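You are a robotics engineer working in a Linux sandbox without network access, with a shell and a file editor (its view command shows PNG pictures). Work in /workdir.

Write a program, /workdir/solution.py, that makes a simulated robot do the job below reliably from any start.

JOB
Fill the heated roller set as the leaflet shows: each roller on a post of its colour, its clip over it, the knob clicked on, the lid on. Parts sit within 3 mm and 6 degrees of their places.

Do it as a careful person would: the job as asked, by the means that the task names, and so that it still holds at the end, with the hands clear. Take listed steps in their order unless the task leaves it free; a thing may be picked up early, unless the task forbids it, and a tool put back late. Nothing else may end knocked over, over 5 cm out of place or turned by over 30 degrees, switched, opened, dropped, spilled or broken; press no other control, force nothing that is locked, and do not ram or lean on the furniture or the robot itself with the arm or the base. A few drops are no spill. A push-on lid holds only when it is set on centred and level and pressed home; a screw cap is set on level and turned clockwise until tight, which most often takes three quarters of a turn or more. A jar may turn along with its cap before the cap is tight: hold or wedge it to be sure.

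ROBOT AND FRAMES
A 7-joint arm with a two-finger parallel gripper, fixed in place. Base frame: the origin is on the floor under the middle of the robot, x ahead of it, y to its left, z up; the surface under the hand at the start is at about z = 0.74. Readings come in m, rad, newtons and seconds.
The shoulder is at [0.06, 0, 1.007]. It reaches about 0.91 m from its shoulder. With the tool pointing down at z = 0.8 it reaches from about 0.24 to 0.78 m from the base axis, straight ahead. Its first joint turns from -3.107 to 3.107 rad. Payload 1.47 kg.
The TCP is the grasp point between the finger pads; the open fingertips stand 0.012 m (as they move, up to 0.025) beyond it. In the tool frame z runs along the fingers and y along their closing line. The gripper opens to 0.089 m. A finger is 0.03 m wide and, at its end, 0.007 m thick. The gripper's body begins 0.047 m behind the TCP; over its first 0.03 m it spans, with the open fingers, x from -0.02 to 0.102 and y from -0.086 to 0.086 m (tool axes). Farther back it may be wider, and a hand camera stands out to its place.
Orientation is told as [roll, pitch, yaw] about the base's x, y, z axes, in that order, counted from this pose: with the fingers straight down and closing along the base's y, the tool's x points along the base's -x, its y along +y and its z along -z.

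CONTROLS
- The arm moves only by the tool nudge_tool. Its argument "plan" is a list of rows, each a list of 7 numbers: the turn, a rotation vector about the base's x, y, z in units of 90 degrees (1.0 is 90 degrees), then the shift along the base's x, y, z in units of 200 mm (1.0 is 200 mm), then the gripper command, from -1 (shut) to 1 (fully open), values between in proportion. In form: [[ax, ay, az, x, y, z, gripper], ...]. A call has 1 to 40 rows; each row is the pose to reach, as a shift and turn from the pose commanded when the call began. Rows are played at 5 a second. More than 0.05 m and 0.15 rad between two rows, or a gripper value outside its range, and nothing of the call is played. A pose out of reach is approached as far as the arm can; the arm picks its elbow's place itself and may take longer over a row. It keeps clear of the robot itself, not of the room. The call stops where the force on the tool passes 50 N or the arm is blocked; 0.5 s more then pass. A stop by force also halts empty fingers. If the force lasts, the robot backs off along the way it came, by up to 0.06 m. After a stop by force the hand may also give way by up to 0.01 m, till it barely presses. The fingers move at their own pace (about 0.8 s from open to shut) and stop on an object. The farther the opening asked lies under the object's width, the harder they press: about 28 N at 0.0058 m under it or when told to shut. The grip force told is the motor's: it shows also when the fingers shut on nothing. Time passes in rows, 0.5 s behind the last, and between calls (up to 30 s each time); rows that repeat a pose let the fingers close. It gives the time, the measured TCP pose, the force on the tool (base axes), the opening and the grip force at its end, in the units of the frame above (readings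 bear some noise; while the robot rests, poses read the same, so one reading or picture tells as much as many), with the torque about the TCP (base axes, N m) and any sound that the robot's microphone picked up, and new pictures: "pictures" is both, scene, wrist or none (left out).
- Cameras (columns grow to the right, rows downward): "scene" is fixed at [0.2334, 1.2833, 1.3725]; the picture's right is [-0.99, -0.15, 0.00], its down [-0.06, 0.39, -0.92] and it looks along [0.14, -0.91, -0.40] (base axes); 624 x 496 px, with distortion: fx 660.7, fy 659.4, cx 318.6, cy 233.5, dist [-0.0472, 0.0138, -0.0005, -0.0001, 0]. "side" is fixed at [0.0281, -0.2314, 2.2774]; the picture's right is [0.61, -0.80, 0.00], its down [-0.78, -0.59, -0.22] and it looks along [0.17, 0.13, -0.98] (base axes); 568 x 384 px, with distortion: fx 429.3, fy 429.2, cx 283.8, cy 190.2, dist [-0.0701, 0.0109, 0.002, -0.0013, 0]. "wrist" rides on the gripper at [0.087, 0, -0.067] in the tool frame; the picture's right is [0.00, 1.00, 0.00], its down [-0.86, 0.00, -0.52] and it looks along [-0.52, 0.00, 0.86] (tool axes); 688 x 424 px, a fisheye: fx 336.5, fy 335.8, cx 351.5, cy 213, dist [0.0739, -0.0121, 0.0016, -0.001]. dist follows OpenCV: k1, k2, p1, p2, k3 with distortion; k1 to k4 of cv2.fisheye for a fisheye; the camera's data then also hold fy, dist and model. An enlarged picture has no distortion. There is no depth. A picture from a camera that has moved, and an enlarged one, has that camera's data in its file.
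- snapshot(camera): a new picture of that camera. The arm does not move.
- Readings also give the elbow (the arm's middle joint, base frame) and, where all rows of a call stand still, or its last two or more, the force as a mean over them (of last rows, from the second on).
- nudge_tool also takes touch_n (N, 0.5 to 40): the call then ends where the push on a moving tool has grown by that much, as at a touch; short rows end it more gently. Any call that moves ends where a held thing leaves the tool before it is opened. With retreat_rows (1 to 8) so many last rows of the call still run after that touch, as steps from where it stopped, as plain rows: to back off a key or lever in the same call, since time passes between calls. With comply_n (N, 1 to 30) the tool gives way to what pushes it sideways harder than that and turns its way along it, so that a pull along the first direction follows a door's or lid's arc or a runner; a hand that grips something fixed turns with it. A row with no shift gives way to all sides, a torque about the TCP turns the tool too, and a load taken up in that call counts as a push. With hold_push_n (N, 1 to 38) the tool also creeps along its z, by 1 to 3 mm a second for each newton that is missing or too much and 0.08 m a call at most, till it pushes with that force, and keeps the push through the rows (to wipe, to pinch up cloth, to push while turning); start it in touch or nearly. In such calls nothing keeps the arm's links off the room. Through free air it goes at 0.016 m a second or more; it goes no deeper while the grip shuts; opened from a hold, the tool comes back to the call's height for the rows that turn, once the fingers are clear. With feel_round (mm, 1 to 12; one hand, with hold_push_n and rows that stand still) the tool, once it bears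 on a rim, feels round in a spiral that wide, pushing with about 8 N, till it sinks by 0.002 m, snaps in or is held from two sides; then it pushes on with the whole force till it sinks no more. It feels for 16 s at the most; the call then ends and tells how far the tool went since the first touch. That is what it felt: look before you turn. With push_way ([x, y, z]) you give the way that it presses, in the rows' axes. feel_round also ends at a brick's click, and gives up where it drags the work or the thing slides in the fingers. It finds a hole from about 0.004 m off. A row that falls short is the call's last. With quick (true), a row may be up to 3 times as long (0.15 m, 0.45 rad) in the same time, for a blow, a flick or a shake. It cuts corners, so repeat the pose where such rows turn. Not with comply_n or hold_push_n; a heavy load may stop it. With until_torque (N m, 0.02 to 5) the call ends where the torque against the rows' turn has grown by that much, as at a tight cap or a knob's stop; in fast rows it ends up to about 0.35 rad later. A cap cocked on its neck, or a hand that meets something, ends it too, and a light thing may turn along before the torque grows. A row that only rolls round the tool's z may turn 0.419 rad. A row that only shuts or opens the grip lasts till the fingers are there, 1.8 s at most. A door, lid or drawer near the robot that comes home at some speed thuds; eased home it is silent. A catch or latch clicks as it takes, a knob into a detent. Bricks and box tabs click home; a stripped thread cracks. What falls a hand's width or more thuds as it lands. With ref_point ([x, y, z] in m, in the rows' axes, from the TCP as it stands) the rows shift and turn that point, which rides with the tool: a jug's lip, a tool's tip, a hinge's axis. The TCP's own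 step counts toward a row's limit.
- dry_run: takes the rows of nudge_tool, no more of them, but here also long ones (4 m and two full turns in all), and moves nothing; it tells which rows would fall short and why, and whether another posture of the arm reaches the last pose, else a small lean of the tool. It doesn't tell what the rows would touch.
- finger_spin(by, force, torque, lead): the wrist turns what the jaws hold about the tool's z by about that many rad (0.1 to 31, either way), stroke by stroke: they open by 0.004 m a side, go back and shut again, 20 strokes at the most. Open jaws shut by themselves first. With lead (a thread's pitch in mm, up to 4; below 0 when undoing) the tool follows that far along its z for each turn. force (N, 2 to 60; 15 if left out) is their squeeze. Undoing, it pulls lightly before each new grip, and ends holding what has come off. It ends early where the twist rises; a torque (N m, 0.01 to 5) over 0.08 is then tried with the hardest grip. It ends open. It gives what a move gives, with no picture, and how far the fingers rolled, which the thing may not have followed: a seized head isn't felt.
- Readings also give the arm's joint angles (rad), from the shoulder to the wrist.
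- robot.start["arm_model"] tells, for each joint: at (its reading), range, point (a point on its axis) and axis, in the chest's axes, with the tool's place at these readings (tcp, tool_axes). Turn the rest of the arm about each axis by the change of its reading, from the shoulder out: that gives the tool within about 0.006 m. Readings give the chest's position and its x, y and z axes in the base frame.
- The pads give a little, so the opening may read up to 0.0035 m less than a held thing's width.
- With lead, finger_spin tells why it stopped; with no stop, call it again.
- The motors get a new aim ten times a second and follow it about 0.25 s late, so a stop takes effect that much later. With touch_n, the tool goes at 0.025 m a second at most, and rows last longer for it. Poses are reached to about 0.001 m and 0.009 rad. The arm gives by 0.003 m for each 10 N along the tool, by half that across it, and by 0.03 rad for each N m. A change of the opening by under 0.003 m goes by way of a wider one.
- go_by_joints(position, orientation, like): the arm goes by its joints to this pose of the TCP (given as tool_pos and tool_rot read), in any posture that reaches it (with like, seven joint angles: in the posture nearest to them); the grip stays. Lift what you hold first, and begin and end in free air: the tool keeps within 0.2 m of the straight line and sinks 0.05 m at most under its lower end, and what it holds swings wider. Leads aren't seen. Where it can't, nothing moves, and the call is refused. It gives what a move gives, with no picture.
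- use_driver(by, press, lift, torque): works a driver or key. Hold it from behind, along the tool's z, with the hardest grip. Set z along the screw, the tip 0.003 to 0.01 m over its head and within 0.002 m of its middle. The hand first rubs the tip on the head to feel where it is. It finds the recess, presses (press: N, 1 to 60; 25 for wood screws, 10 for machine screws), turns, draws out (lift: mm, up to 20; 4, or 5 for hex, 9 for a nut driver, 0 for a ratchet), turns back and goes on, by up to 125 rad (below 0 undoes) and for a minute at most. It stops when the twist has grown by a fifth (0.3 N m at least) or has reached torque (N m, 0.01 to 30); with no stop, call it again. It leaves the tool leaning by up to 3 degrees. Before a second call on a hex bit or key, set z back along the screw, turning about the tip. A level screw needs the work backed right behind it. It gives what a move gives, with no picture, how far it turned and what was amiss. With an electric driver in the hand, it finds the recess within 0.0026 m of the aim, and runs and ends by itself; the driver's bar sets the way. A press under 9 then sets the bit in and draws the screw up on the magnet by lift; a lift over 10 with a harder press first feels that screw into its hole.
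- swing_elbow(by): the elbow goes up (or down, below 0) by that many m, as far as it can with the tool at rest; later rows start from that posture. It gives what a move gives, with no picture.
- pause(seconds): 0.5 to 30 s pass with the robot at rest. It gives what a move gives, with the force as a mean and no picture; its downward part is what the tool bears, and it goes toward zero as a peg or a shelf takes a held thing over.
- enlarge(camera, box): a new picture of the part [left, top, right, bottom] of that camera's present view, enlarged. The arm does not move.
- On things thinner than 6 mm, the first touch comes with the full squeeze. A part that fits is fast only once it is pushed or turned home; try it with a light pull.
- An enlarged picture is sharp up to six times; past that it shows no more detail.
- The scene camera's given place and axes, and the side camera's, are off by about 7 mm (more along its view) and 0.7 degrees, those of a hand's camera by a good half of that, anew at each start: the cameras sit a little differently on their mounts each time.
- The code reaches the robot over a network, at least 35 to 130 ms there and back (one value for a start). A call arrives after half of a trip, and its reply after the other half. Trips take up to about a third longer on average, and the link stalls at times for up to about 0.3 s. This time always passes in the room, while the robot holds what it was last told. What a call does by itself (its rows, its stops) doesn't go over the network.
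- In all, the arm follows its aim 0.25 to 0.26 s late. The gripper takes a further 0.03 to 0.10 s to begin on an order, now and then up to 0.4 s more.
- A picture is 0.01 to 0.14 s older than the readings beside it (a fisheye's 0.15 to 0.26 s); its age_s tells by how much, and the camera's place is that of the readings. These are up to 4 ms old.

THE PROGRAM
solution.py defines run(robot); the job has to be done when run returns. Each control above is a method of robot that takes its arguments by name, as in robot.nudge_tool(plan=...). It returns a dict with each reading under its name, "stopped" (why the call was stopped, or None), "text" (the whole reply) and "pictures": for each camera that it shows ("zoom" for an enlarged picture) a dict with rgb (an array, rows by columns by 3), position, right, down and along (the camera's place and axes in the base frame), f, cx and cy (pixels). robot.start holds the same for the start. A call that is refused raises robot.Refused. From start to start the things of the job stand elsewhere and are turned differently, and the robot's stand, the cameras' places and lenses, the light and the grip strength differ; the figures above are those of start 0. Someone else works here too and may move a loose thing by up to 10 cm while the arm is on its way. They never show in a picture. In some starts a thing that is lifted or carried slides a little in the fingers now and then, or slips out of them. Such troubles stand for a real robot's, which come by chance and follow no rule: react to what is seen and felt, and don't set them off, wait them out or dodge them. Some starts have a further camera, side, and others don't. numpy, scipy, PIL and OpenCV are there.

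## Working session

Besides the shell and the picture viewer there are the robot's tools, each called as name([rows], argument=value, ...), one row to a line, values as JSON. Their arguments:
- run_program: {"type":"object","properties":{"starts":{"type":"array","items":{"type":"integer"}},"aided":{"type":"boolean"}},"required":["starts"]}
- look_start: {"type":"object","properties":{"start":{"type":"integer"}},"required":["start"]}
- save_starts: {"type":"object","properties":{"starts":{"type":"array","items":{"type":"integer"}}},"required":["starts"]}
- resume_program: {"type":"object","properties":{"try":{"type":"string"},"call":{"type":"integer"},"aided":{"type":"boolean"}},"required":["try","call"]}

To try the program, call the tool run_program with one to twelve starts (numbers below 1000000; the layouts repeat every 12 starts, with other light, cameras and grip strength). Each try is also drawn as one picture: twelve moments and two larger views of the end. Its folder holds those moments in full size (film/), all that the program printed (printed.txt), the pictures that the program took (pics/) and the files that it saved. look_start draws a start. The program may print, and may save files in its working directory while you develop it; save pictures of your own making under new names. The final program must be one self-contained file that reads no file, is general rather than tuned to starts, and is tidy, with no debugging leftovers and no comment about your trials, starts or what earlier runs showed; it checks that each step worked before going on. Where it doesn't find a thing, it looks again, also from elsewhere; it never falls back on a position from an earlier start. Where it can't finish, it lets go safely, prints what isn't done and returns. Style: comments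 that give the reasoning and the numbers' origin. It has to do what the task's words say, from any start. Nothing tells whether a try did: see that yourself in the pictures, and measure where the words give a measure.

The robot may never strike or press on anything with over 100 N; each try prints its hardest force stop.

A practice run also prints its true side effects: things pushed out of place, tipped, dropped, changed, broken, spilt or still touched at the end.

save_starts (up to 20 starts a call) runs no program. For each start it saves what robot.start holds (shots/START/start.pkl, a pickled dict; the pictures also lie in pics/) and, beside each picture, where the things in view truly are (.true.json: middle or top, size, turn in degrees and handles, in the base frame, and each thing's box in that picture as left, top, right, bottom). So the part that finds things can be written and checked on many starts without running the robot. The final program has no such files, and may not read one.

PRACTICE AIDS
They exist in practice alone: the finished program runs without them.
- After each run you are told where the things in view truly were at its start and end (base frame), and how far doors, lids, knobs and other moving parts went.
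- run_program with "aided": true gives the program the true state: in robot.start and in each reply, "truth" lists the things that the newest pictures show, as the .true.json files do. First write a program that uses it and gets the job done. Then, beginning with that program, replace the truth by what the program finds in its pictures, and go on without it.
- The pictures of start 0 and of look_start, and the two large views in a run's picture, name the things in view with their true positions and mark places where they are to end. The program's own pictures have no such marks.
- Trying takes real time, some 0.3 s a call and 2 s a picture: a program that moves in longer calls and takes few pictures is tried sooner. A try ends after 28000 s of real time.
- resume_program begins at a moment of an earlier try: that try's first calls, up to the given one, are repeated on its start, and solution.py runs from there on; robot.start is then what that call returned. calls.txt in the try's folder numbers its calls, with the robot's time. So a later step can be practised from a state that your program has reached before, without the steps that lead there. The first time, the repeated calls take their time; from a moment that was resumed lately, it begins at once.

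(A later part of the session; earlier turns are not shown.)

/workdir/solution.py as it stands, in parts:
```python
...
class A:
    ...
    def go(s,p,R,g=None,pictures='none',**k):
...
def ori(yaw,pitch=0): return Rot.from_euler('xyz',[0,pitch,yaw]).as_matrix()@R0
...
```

```bash
cd /workdir; ls runs/003_start0 runs/003_start0/*/; cut -c1-400 runs/003_start0/printed.txt | head -90; cat runs/003_start0/calls.txt | cut -c1-200
```

```text
runs/003_start0:
calls.txt
film
film.png
pics
printed.txt
solution.py

runs/003_start0/film/:
00_0s.png
01_3s.png
02_3s.png
03_5s.png
04_7s.png
05_7s.png
06_11s.png
07_11s.png
08_13s.png
09_19s.png
10_19s.png
11_19s.png

runs/003_start0/pics/:
000_scene.json
000_scene.png
000_side.json
000_side.png
000_wrist.json
000_wrist.png
001_zoom.json
001_zoom.png
002_zoom.json
002_zoom.png
003_zoom.json
003_zoom.png
004_scene.json
004_scene.png
004_wrist.json
004_wrist.png
005_zoom.json
005_zoom.png
006_scene.json
006_scene.png
006_wrist.json
006_wrist.png
007_zoom.json
007_zoom.png
008_scene.json
008_scene.png
008_wrist.json
008_wrist.png
009_zoom.json
009_zoom.png
010_scene.json
010_scene.png
010_wrist.json
010_wrist.png
011_scene.json
011_scene.png
011_wrist.json
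011_wrist.png
013_scene.json
013_scene.png
013_wrist.json
013_wrist.png
014_zoom.json
014_zoom.png
[{'name': 'roller heater', 'centre': [0.393, -0.057, 0.79], 'size': [0.204, 0.214, 0.101], 'yaw': 65.0, 'tilt': 0, 'foot_top_z': [0.74, 0.841]}, {'name': 'small heated roller', 'centre': [0.314, 0.38, 0.779], 'size': [0.024, 0.024, 0.062], 'yaw': -59.0, 'tilt': 0, 'foot_top_z': [0.748, 0.81]}, {'name': 'small roller clip', 'centre': [0.251, -0.304, 0.768], 'size': [0.029, 0.024, 0.056], 'yaw': 120
2.59 times; it has an f, cx and cy of its own {'position': array([0.2334, 1.2833, 1.3725]), 'right': array([-0.9881, -0.1539,  0.    ]), 'down': array([-0.0615,  0.3949, -0.9167]), 'along': array([ 0.1411, -0.9057, -0.3997]), 'f': 1713.1, 'cx': 673.2, 'cy': 348.8, 'age_s': 0.066} (497, 624, 3)
time: 3.3
tool_pos: [0.4996, 0.0005, 1.0796]
tool_rot: [0.002, -0.248, -0.004]
wrist_force: [0.0, -0.6, -0.9]
mean force: [0.72, 0.38, -0.2]
moment: [-0.02, -0.02, 0.02]
grip_width: 0.089
finger_force: 0.0
joint angles: [-0.752, -0.422, 0.62, 2.119, 0.305, 1.14, 2.902]
elbow: [0.0216, 0.0778, 1.2915]
joints allow a turn about the tool's z of: [0.698, -6.283]
chest position: [-0.0001, -0.0001, 1.007]
chest axes: [[1.0, 0.0, 0.0], [0.0, 1.0, 0.0], [0.0, 0.0, 1.0]]
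[{'name': 'roller heater', 'centre': [0.393, -0.057, 0.79], 'size': [0.204, 0.214, 0.101], 'yaw': 65.0, 'tilt': 0, 'foot_top_z': [0.74, 0.841]}, {'name': 'small heated roller', 'centre': [0.314, 0.38, 0.779], 'size': [0.024, 0.024, 0.062], 'yaw': -59.0, 'tilt': 0, 'foot_top_z': [0.748, 0.81]}, {'name': 'small roller clip', 'centre': [0.251, -0.304, 0.768], 'size': [0.029, 0.024, 0.056], 'yaw': 120
1.50 times; it has an f, cx and cy of its own {'position': array([3.9780e-01, 6.0000e-04, 1.1232e+00]), 'right': array([1.9e-03, 1.0e+00, 9.0e-04]), 'down': array([ 0.704 , -0.002 ,  0.7102]), 'along': array([ 7.102e-01, -7.000e-04, -7.040e-01]), 'f': 506.3, 'cx': 357.9, 'cy': 349.9, 'age_s': 0.205} (688, 688, 3)
time: 5.4
tool_pos: [0.4187, -0.0574, 0.9999]
tool_rot: [-0.002, 0.401, -0.002]
wrist_force: [0.3, 0.6, 0.0]
mean force: [-0.31, -0.26, -0.03]
moment: [-0.03, -0.05, -0.01]
grip_width: 0.089
finger_force: 0.0
joint angles: [-0.826, -0.054, 0.686, 1.965, -0.024, 1.616, 2.998]
elbow: [0.0991, 0.0029, 1.3033]
joints allow a turn about the tool's z of: [0.0, -5.934]
chest position: [-0.0001, -0.0001, 1.007]
chest axes: [[1.0, 0.0, 0.0], [0.0, 1.0, 0.0], [0.0, 0.0, 1.0]]
time: 7.1
tool_pos: [0.3705, -0.0582, 0.9177]
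tool_rot: [-0.002, 0.003, 0.002]
wrist_force: [0.0, -0.6, -0.6]
mean force: [0.16, -0.23, -0.34]
moment: [-0.01, 0.04, -0.02]
grip_width: 0.089
finger_force: 0.1
joint angles: [-0.733, -0.545, 0.522, 2.627, 0.304, 1.021, 2.7]
elbow: [-0.0055, 0.0943, 1.2822]
joints allow a turn about the tool's z of: [1.047, -6.283]
chest position: [-0.0001, -0.0001, 1.007]
chest axes: [[1.0, 0.0, 0.0], [0.0, 1.0, 0.0], [0.0, 0.0, 1.0]]
time: 10.6
tool_pos: [0.3469, -0.4996, 0.9231]
tool_rot: [-0.002, 0.003, 0.002]
wrist_force: [-0.7, -0.2, -0.3]
mean force: [0.13, -0.61, -0.12]
moment: [0.04, 0.01, -0.01]
grip_width: 0.089
finger_force: 0.2
joint angles: [-1.162, 0.393, 0.134, 1.656, -0.063, 1.094, 2.131]
elbow: [0.1317, -0.1418, 1.2589]
joints allow a turn about the tool's z of: [1.047, -5.76]
chest position: [-0.0001, -0.0001, 1.007]
chest axes: [[1.0, 0.0, 0.0], [0.0, 1.0, 0.0], [0.0, 0.0, 1.0]]
[{'name': 'roller heater', 'centre': [0.393, -0.057, 0.79], 'size': [0.204, 0.214, 0.101], 'yaw': 65.0, 'tilt': 0, 'foot_top_z': [0.74, 0.841]}, {'name': 'small heated roller', 'centre': [0.314, 0.38, 0.779], 'size': [0.024, 0.024, 0.062], 'yaw': -59.0, 'tilt': 0, 'foot_top_z': [0.748, 0.81]}, {'name': 'small roller clip', 'centre': [0.251, -0.304, 0.768], 'size': [0.029, 0.024, 0.056], 'yaw': 120
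time: 13.0
tool_pos: [0.5598, -0.348, 0.9827]
tool_rot: [-0.003, 0.003, 0.004]
wrist_force: [0.1, 0.2, 0.4]
mean force: [0.41, 0.19, 0.49]
moment: [0.0, 0.01, 0.0]
grip_width: 0.089
finger_force: 0.0
joint angles: [-0.792, 0.494, 0.257, 1.346, -0.129, 1.319, 2.604]
elbow: [0.1975, -0.1207, 1.2409]
joints allow a turn about the tool's z of: [0.524, -6.109]
chest position: [-0.0001, -0.0001, 1.007]
chest axes: [[1.0, 0.0001, 0.0], [-0.0001, 1.0, 0.0], [0.0, 0.0, 1.0]]
[{'name': 'roller heater', 'centre': [0.393, -0.057, 0.79], 'size': [0.204, 0.214, 0.101], 'yaw': 65.0, 'tilt': 0, 'foot_top_z': [0.74, 0.841]}, {'name': 'small heated roller', 'centre': [0.314, 0.38, 0.779], 'size': [0.024, 0.024, 0.062], 'yaw': -59.0, 'tilt': 0, 'foot_top_z': [0.748, 0.81]}, {'name': 'small roller clip', 'centre': [0.251, -0.304, 0.768], 'size': [0.029, 0.024, 0.056], 'yaw': 120
time: 17.6
tool_pos: [0.4327, 0.3462, 0.9798]
tool_rot: [0.0, -0.002, 0.005]
wrist_force: [-0.6, 0.6, -0.7]
moment: [0.0, 0.01, -0.02]
grip_width: 0.089
finger_force: 0.1
joint angles: [-1.52, -1.674, 0.892, 1.737, 1.567, 2.255, 3.056]
elbow: [0.0862, 0.2953, 1.0091]
out of reach, approached as far as the arm can: row 19 (row 19: joint 7 at its end (1 is at the shoulder); short by 0.037 m and 0.0 rad)
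joints allow a turn about the tool's z of: [0.0, -6.109]
chest position: [-0.0001, -0.0001, 1.007]
chest axes: [[1.0, 0.0001, 0.0], [-0.0001, 1.0, 0.0], [0.0, 0.0, 1.0]]
time: 18.8
tool_pos: [0.4318, 0.3468, 0.9108]
tool_rot: [0.001, 0.002, 0.005]
wrist_force: [0.7, -0.5, 0.7]
moment: [0.0, 0.01, -0.04]
grip_width: 0.089
1 0.1 s enlarge
2 0.2 s enlarge
3 0.3 s enlarge
4 3.3 s nudge_tool
5 3.4 s enlarge
6 5.4 s nudge_tool
7 5.5 s enlarge
8 7.1 s nudge_tool
9 7.2 s enlarge
10 10.6 s nudge_tool
11 13.0 s nudge_tool
12 17.6 s nudge_tool
13 18.8 s nudge_tool
14 18.8 s enlarge
```

View /workdir/runs/003_start0/film.png

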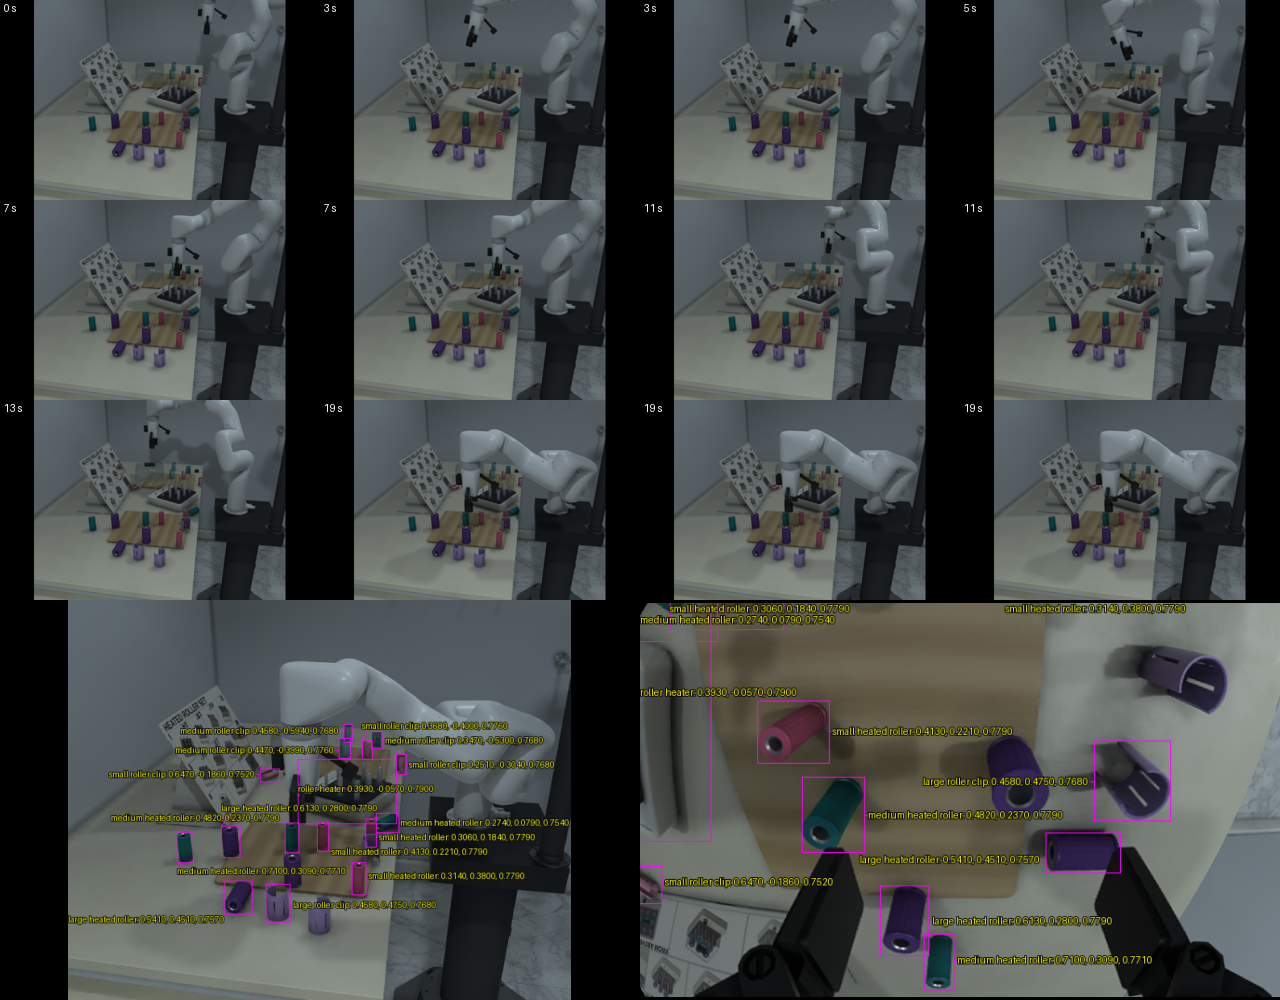

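```bash
cd /workdir; cat > mont.py <<'EOF'
import sys,cv2,numpy as np
def mont(ims,cols,out=None,h=None,gain=None):
    if h: ims=[cv2.resize(i,None,fx=h/i.shape[0],fy=h/i.shape[0],interpolation=cv2.INTER_AREA if h<i.shape[0] else cv2.INTER_CUBIC) for i in ims]
    H=max(i.shape[0] for i in ims);W=max(i.shape[1] for i in ims)
    rows=(len(ims)+cols-1)//cols
    o=np.zeros((rows*H,cols*W,3),np.uint8)
    for k,i in enumerate(ims):
        if gain: i=np.clip(i*float(gain),0,255).astype(np.uint8)
        o[k//cols*H:k//cols*H+i.shape[0],k%cols*W:k%cols*W+i.shape[1]]=i
    if out: cv2.imwrite(out,o)
    return o
if __name__=='__main__':
    out,cols,h,gain=sys.argv[1],int(sys.argv[2]),int(sys.argv[3]),float(sys.argv[4])
    ims=[]
    for f in sys.argv[5:]:
        i=cv2.imread(f); cv2.putText(i,f.split('/')[-1][:-4],(5,20),0,0.6,(0,255,255),1); ims.append(i)
    mont(ims,cols,out,h or None,gain)
EOF
P=runs/003_start0/pics; python mont.py v/a.png 2 0 1.6 $P/005_zoom.png $P/007_zoom.png $P/009_zoom.png $P/014_zoom.png;  python mont.py v/b.png 2 0 1.6 $P/002_zoom.png $P/003_zoom.png $P/010_wrist.png $P/011_wrist.png
```

```text
(no output)
```

View /workdir/v/a.png

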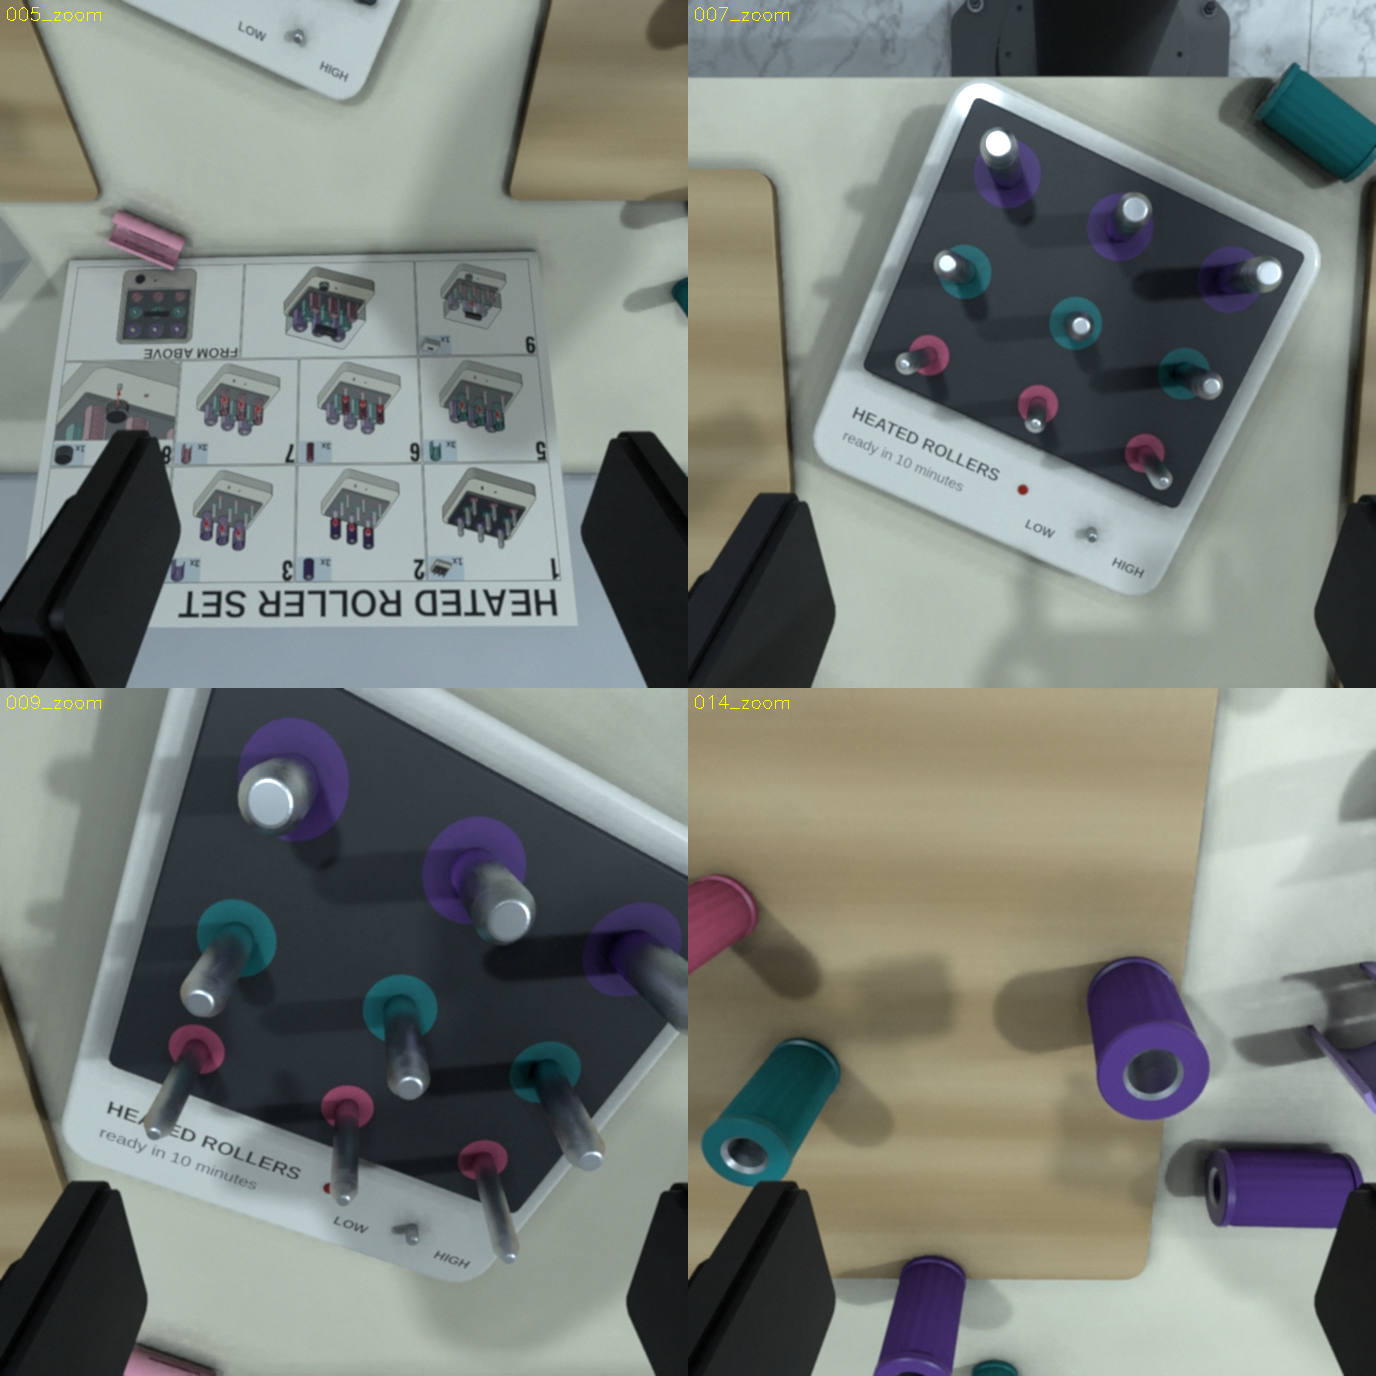

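View /workdir/v/b.png

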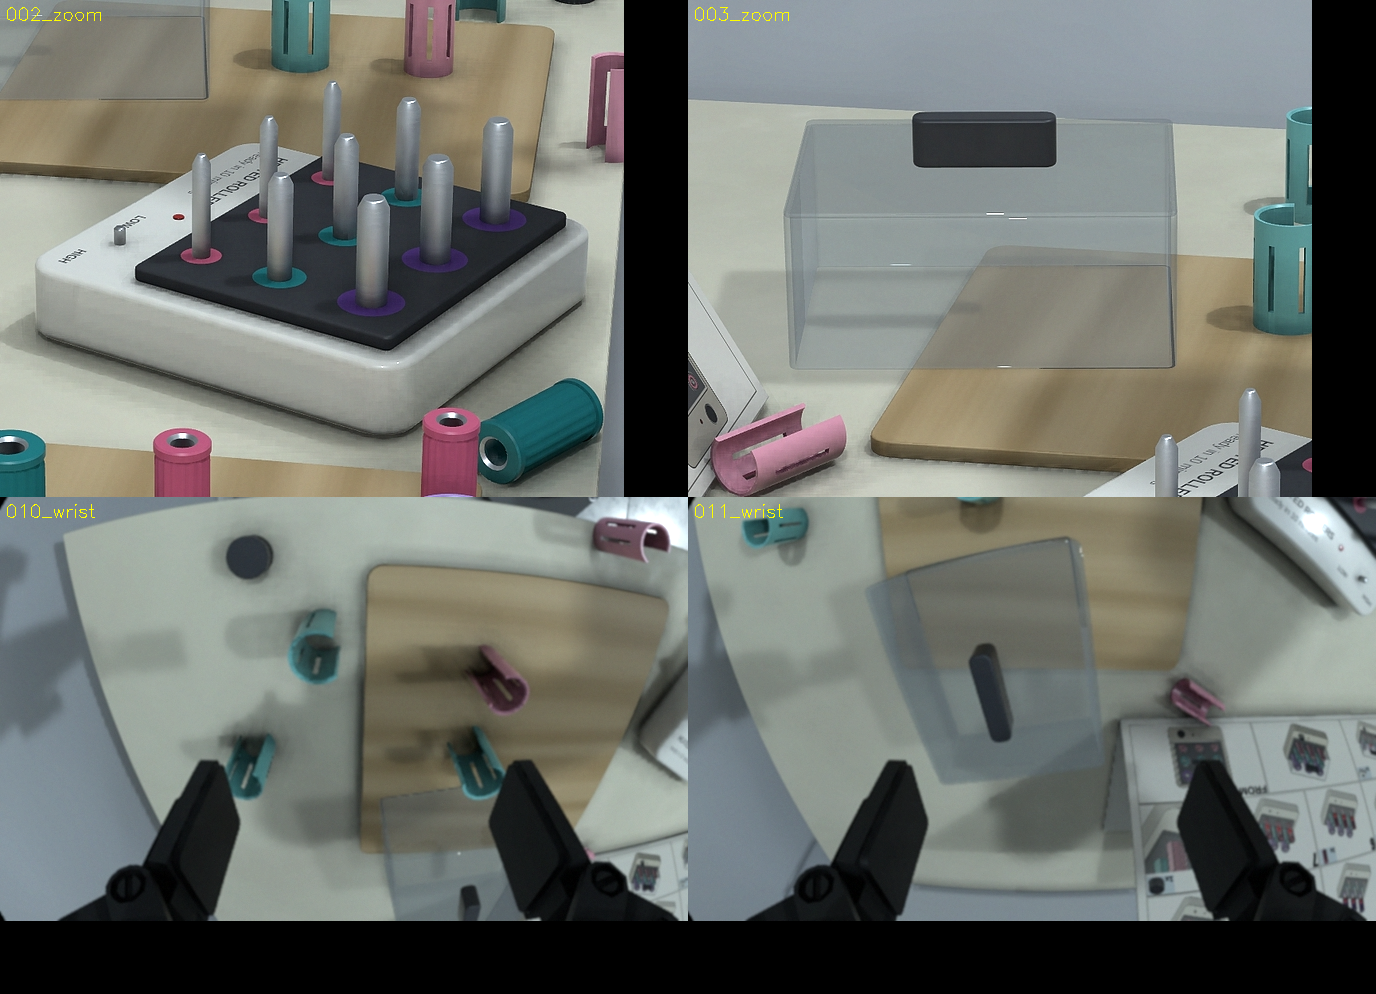

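```bash
cd /workdir; python - <<'EOF'
s=open('solution.py').read()
s=s[:s.index('def run')]
s+='''
def proj(c,P):
    d=np.atleast_2d(P)-c['position']; x=d@c['right'];y=d@c['down'];z=d@c['along']
    if c.get('model')=='fisheye':
        r=np.hypot(x,y);t=np.arctan2(r,z);k=c['dist'];td=t*(1+k[0]*t**2+k[1]*t**4+k[2]*t**6+k[3]*t**8)
        u,v=x/r*td,y/r*td
    else: u,v=x/z,y/z
    return np.c_[u*c['f']+c['cx'],v*c.get('fy',c['f'])+c['cy']]
def zoom(robot,c,P,h,cam='wrist'):
    u,v=proj(c,P)[0]
    r=robot.enlarge(camera=cam,box=[int(u-h),int(v-h),int(u+h),int(v+h)]); z=r['pictures']['zoom']
    print(u,v,h,r['text'],{k:v for k,v in z.items() if k!='rgb'},z['rgb'].shape)
def view(a,P,dist,yaw,pitch):
    R=ori(yaw,pitch); al=R@np.array([-0.42,0,0.9075])
    p=np.array(P)-al*dist-R@np.array([0.087,0,-0.067])
    r=a.go(p,R,pictures='wrist'); return r['pictures']['wrist']
def run(robot):
    a=A(robot)
    c=view(a,[0.74,-0.0,0.85],0.33,0,-0.3)
    for v in (95,165,240):
        for u in (230,305,380,455):
            r=robot.enlarge(camera='wrist',box=[u-48,v-48,u+48,v+48])
    c=view(a,[0.498,-0.04,0.78],0.15,0,0.3)
    zoom(robot,c,[0.498,-0.04,0.78],70)
    c=view(a,[0.498,-0.04,0.78],0.2,-1.5,0.)
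    zoom(robot,c,[0.498,-0.04,0.78],50)
    a.go(a.p+[0,0,0.1],a.R)
    c=view(a,[0.285,-0.585,0.75],0.2,-1.5,0.3)
    zoom(robot,c,[0.285,-0.585,0.75],60)
    c=view(a,[0.285,-0.585,0.75],0.22,-3.0,-0.3)
    zoom(robot,c,[0.285,-0.585,0.75],60)
    c=view(a,[0.347,-0.53,0.78],0.2,-3.0,0.43)
    zoom(robot,c,[0.347,-0.53,0.78],60)
    r=robot.go_by_joints(position=[0.45,0.3,1.0],orientation=[0,0,-2.5],like=[0.6,0,0,1.3,0,1.3,0]); print(r['text'])
    r=robot.dry_run(plan=[[0,0,0,0,-3,0,1]]); print(r)
    r=robot.dry_run(plan=[[0,0,0,2,0,0,1]]); print(r)
'''
open('solution.py','w').write(s)
EOF
```

```text
(no output)
```

run_program(starts=[0], aided=true)

```text
start 0: the program crashed; ended at 20 s after 24 calls; force stops 0; side effects: none; picture: runs/004_start0/film.png
truly, at the start (base frame, m): roller heater middle [0.393, -0.057, 0.79], turned 65.0 degrees; small heated roller middle [0.314, 0.38, 0.779], turned -59.0 degrees; small roller clip middle [0.251, -0.304, 0.768], turned 120.0 degrees; small heated roller middle [0.413, 0.221, 0.779], turned -169.0 degrees; small roller clip middle [0.368, -0.4, 0.776], turned -19.0 degrees; small heated roller middle [0.306, 0.184, 0.779], turned 97.0 degrees; small roller clip middle [0.647, -0.186, 0.752], turned -30.0 degrees; medium heated roller middle [0.71, 0.309, 0.771], turned -179.0 degrees; medium roller clip middle [0.447, -0.399, 0.776], turned -48.0 degrees; medium heated roller middle [0.274, 0.079, 0.754], turned -35.0 degrees; medium roller clip middle [0.458, -0.594, 0.768], turned -84.0 degrees; medium heated roller middle [0.482, 0.237, 0.779], turned 17.0 degrees; medium roller clip middle [0.347, -0.53, 0.768], turned -176.0 degrees; large heated roller middle [0.613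, 0.28, 0.779], turned 70.0 degrees; large roller clip middle [0.458, 0.475, 0.768], turned -28.0 degrees; large heated roller middle [0.541, 0.451, 0.757], turned 179.0 degrees
truly, at the end (base frame, m): roller heater middle [0.393, -0.057, 0.79], turned 65.0 degrees; small heated roller middle [0.314, 0.38, 0.779], turned -59.0 degrees; small roller clip middle [0.251, -0.304, 0.768], turned 120.0 degrees; small heated roller middle [0.413, 0.221, 0.779], turned -169.0 degrees; small roller clip middle [0.368, -0.4, 0.776], turned -19.0 degrees; small heated roller middle [0.306, 0.184, 0.779], turned 97.0 degrees; small roller clip middle [0.647, -0.186, 0.752], turned -30.0 degrees; medium heated roller middle [0.71, 0.309, 0.771], turned -179.0 degrees; medium roller clip middle [0.447, -0.399, 0.776], turned -48.0 degrees; medium heated roller middle [0.274, 0.079, 0.754], turned -35.0 degrees; medium roller clip middle [0.458, -0.594, 0.768], turned -84.0 degrees; medium heated roller middle [0.482, 0.237, 0.779], turned 17.0 degrees; medium roller clip middle [0.347, -0.53, 0.768], turned -176.0 degrees; large heated roller middle [0.613, 0.28, 0.779], turned 70.0 degrees; large roller clip middle [0.458, 0.475, 0.768], turned -28.0 degrees; large heated roller middle [0.541, 0.451, 0.757], turned 179.0 degrees
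, 0.0], [0.0, 1.0, 0.0], [0.0, 0.0, 1.0]]
119.63610975990451 316.1455730394156 60 3.16 times; it has an f, cx and cy of its own {'position': array([ 0.3441, -0.3358,  0.9785]), 'right': array([0.7885, 0.6138, 0.0397]), 'down': array([ 0.5815, -0.765 ,  0.277 ]), 'along': array([ 0.2004, -0.1953, -0.9601]), 'f': 1062.7, 'cx': 1276.2, 'cy': -85.9, 'age_s': 0.207} (688, 688, 3)
time: 17.9
tool_pos: [0.404, -0.3679, 0.8989]
tool_rot: [-0.192, 0.119, -1.548]
wrist_force: [0.3, -1.1, -0.5]
moment: [-0.01, -0.02, 0.0]
grip_width: 0.089
finger_force: 0.1
joint angles: [-3.061, -1.714, 1.072, 1.642, 1.464, 2.192, 3.061]
elbow: [0.3577, -0.025, 0.9898]
out of reach, approached as far as the arm can: row 6 (row 6: joint 1, 7 at its end (1 is at the shoulder); short by 0.006 m and 0.14 rad)
joints allow a turn about the tool's z of: [0.0, -6.283]
chest position: [-0.0001, -0.0001, 1.007]
chest axes: [[1.0, 0.0, 0.0], [0.0, 1.0, 0.0], [0.0, 0.0, 1.0]]
262.9562660759899 360.2925141936661 60 4.38 times; it has an f, cx and cy of its own {'position': array([ 0.4148, -0.2892,  0.9749]), 'right': array([ 0.9804,  0.0453, -0.1917]), 'down': array([ 0.1204, -0.9077,  0.4018]), 'along': array([-0.1559, -0.4171, -0.8954]), 'f': 1475.0, 'cx': 798.2, 'cy': -389.6, 'age_s': 0.18} (688, 688, 3)
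time: 20.2
tool_pos: [0.3719, -0.3267, 0.9067]
tool_rot: [0.542, 0.168, -1.436]
wrist_force: [0.7, -0.5, 0.7]
mean force: [-0.13, 0.22, -0.39]
moment: [0.0, 0.0, -0.02]
grip_width: 0.089
finger_force: 0.1
joint angles: [-2.913, -1.487, 1.23, 2.241, 1.717, 2.196, 2.749]
elbow: [0.3545, 0.0203, 1.0495]
joints allow a turn about the tool's z of: [0.175, -5.76]
chest position: [-0.0001, -0.0001, 1.007]
chest axes: [[1.0, 0.0, 0.0], [0.0, 1.0, 0.0], [0.0, 0.0, 1.0]]
Traceback (most recent call last):
  File "solution.py", line 51, in run
    zoom(robot,c,[0.347,-0.53,0.78],60)
    ~~~~^^^^^^^^^^^^^^^^^^^^^^^^^^^^^^^
  File "solution.py", line 29, in zoom
    r=robot.enlarge(camera=cam,box=[int(u-h),int(v-h),int(u+h),int(v+h)]); z=r['pictures']['zoom']
Refused: 493 is not a number from 0 to 424
```

```bash
cd /workdir; grep -E "joint angles|out of|tool_pos|times" runs/004_start0/printed.txt | cut -c1-330; P=runs/004_start0/pics; ls $P/*.png | wc -l; python - <<'EOF'
import cv2
from mont import mont
P='runs/004_start0/pics/'
ims=[cv2.imread(P+f'{i:03d}_zoom.png')[::-1,::-1] for i in range(13,1,-1)]
mont(ims,4,'v/a.png',480,1.7)
EOF
python mont.py v/b.png 2 0 1.5 $P/015_zoom.png $P/017_zoom.png
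```

```text
tool_pos: [0.6211, -0.0, 1.0554]
joint angles: [-1.881, -0.833, 1.368, 1.756, 0.979, 1.347, 2.538]
tool_pos: [0.5397, -0.0404, 0.8372]
joint angles: [-2.201, -1.035, 1.772, 1.777, 0.874, 1.522, 2.463]
353.1021350831821 181.85686143162337 70 4.74 times; it has an f, cx and cy of its own {'position': array([ 0.4754, -0.0406,  0.9269]), 'right': array([-0.0018,  1.    , -0.0011]), 'down': array([0.9701, 0.0021, 0.2431]), 'along': array([ 2.431e-01, -6.000e-04, -9.701e-01]), 'f': 1595.8, 'cx': 336.4, 'cy': 503.5, 'age_s': 0.199} 
tool_pos: [0.514, -0.0418, 0.8712]
joint angles: [-2.182, -1.806, 1.115, 1.988, 1.543, 2.187, 3.063]
out of reach, approached as far as the arm can: row 8 (row 8: joint 7 at its end (1 is at the shoulder); short by 0.008 m and 0.175 rad)
340.70647770946357 198.14227331921708 50 6.76 times; it has an f, cx and cy of its own {'position': array([0.4688, 0.0231, 0.948 ]), 'right': array([ 0.7928,  0.6068, -0.0567]), 'down': array([ 0.5717, -0.7081,  0.4145]), 'along': array([ 0.2113, -0.361 , -0.9083]), 'f': 2274.6, 'cx': 424.1, 'cy': 448.0, 'age_s': 0.202} (688, 68
tool_pos: [0.5116, -0.0416, 0.9696]
joint angles: [-2.264, -1.607, 0.976, 1.827, 1.358, 2.265, 3.035]
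tool_pos: [0.3886, -0.3862, 0.8911]
joint angles: [-3.056, -1.108, 1.62, 1.623, 0.995, 1.742, 2.531]
out of reach, approached as far as the arm can: row 10 (row 10: joint 1 at its end (1 is at the shoulder); short by 0.018 m and 0.017 rad)
119.63610975990451 316.1455730394156 60 3.16 times; it has an f, cx and cy of its own {'position': array([ 0.3441, -0.3358,  0.9785]), 'right': array([0.7885, 0.6138, 0.0397]), 'down': array([ 0.5815, -0.765 ,  0.277 ]), 'along': array([ 0.2004, -0.1953, -0.9601]), 'f': 1062.7, 'cx': 1276.2, 'cy': -85.9, 'age_s': 0.207} (688, 68
tool_pos: [0.404, -0.3679, 0.8989]
joint angles: [-3.061, -1.714, 1.072, 1.642, 1.464, 2.192, 3.061]
out of reach, approached as far as the arm can: row 6 (row 6: joint 1, 7 at its end (1 is at the shoulder); short by 0.006 m and 0.14 rad)
262.9562660759899 360.2925141936661 60 4.38 times; it has an f, cx and cy of its own {'position': array([ 0.4148, -0.2892,  0.9749]), 'right': array([ 0.9804,  0.0453, -0.1917]), 'down': array([ 0.1204, -0.9077,  0.4018]), 'along': array([-0.1559, -0.4171, -0.8954]), 'f': 1475.0, 'cx': 798.2, 'cy': -389.6, 'age_s': 0.18} (688, 6
tool_pos: [0.3719, -0.3267, 0.9067]
joint angles: [-2.913, -1.487, 1.23, 2.241, 1.717, 2.196, 2.749]
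25[ WARN:0@0.064] global loadsave.cpp:275 findDecoder imread_('runs/004_start0/pics/008_zoom.png'): can't open/read file: check file path/integrity
Traceback (most recent call last):
  File "<stdin>", line 4, in <module>
TypeError: 'NoneType' object is not subscriptable
[ WARN:0@0.007] global loadsave.cpp:275 findDecoder imread_('runs/004_start0/pics/015_zoom.png'): can't open/read file: check file path/integrity
[ WARN:0@0.007] global loadsave.cpp:275 findDecoder imread_('runs/004_start0/pics/017_zoom.png'): can't open/read file: check file path/integrity
Traceback (most recent call last):
  File "/workdir/mont.py", line 17, in <module>
    mont(ims,cols,out,h or None,gain)
    ~~~~^^^^^^^^^^^^^^^^^^^^^^^^^^^^^
  File "/workdir/mont.py", line 4, in mont
    H=max(i.shape[0] for i in ims);W=max(i.shape[1] for i in ims)
  File "/workdir/mont.py", line 4, in <genexpr>
    H=max(i.shape[0] for i in ims);W=max(i.shape[1] for i in ims)
          ^^^^^^^
AttributeError: 'NoneType' object has no attribute 'shape'
```

View /workdir/v/a.png

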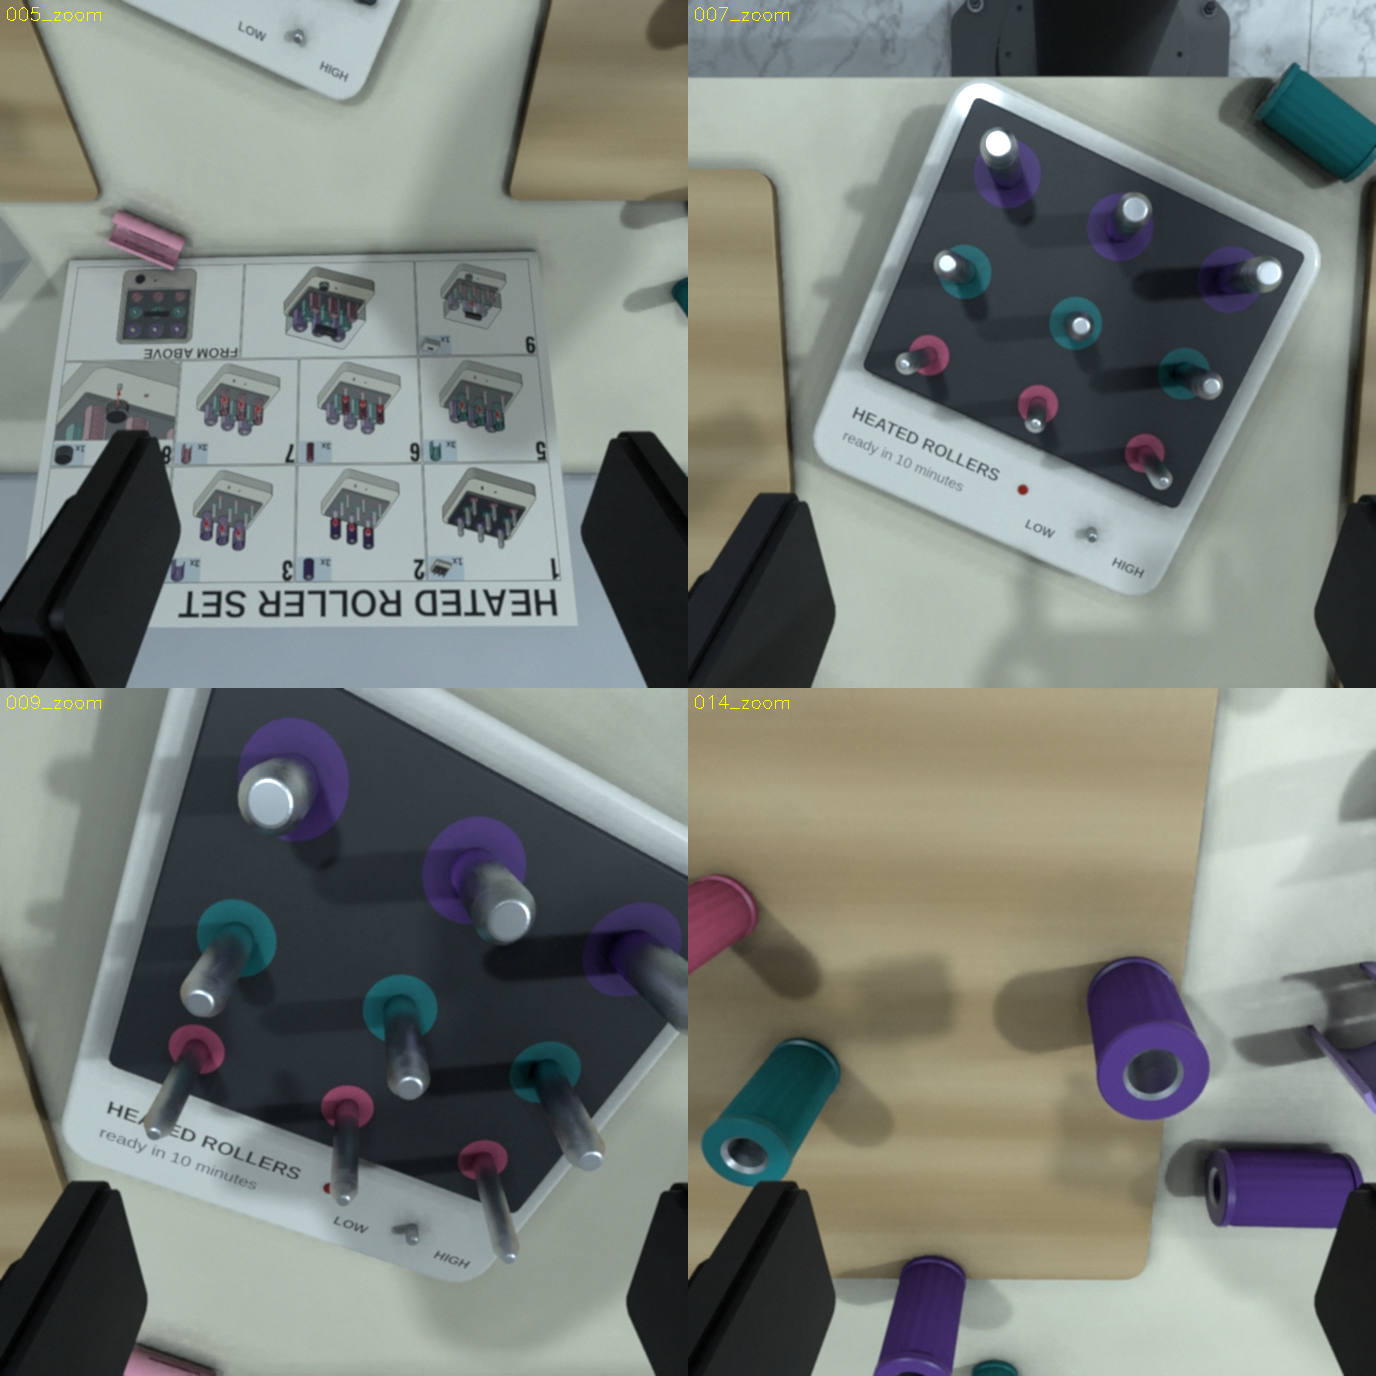

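View /workdir/v/b.png

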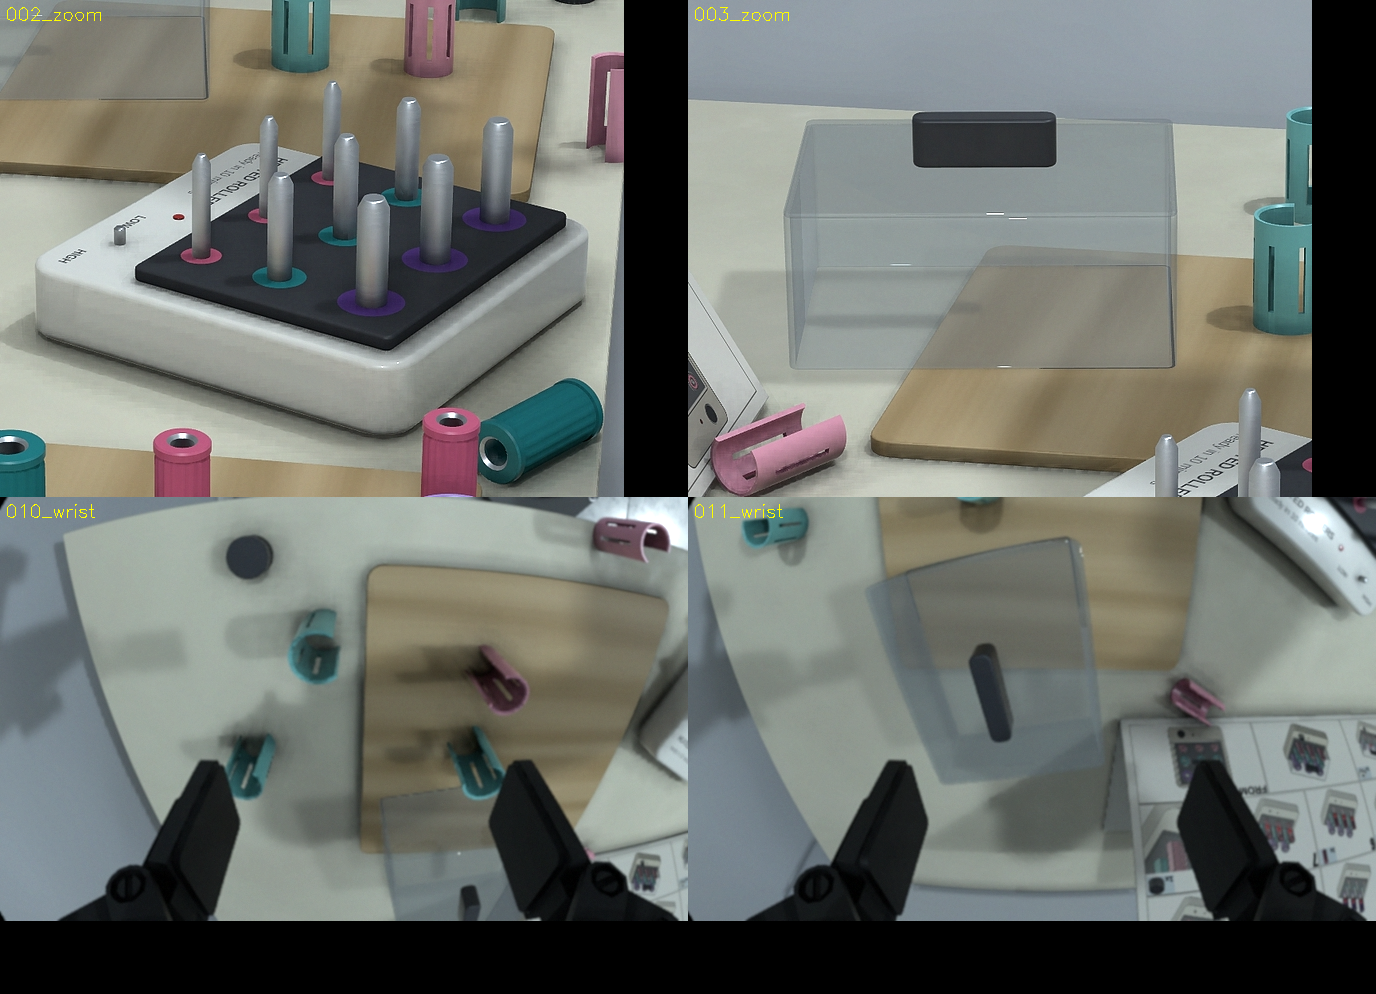

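```bash
cd /workdir; P=runs/004_start0/pics; ls $P/*.png | xargs -n1 basename | tr '\n' ' '; python - <<'EOF'
import cv2,glob
from mont import mont
P='runs/004_start0/pics/'
fs=sorted(glob.glob(P+'*zoom.png'))
ims=[cv2.imread(f)[::-1,::-1] for f in fs[::-1] if int(f.split('/')[-1][:3])<=13]
mont(ims,4,'v/a.png',440,1.7)
EOF
```

```text
000_scene.png 000_side.png 000_wrist.png 001_wrist.png 002_zoom.png 003_zoom.png 004_zoom.png 005_zoom.png 006_zoom.png 007_zoom.png 009_zoom.png 010_zoom.png 011_zoom.png 012_zoom.png 013_zoom.png 014_zoom.png 015_wrist.png 016_zoom.png 017_wrist.png 019_zoom.png 021_wrist.png 023_zoom.png 024_wrist.png 025_zoom.png 026_wrist.png 
```

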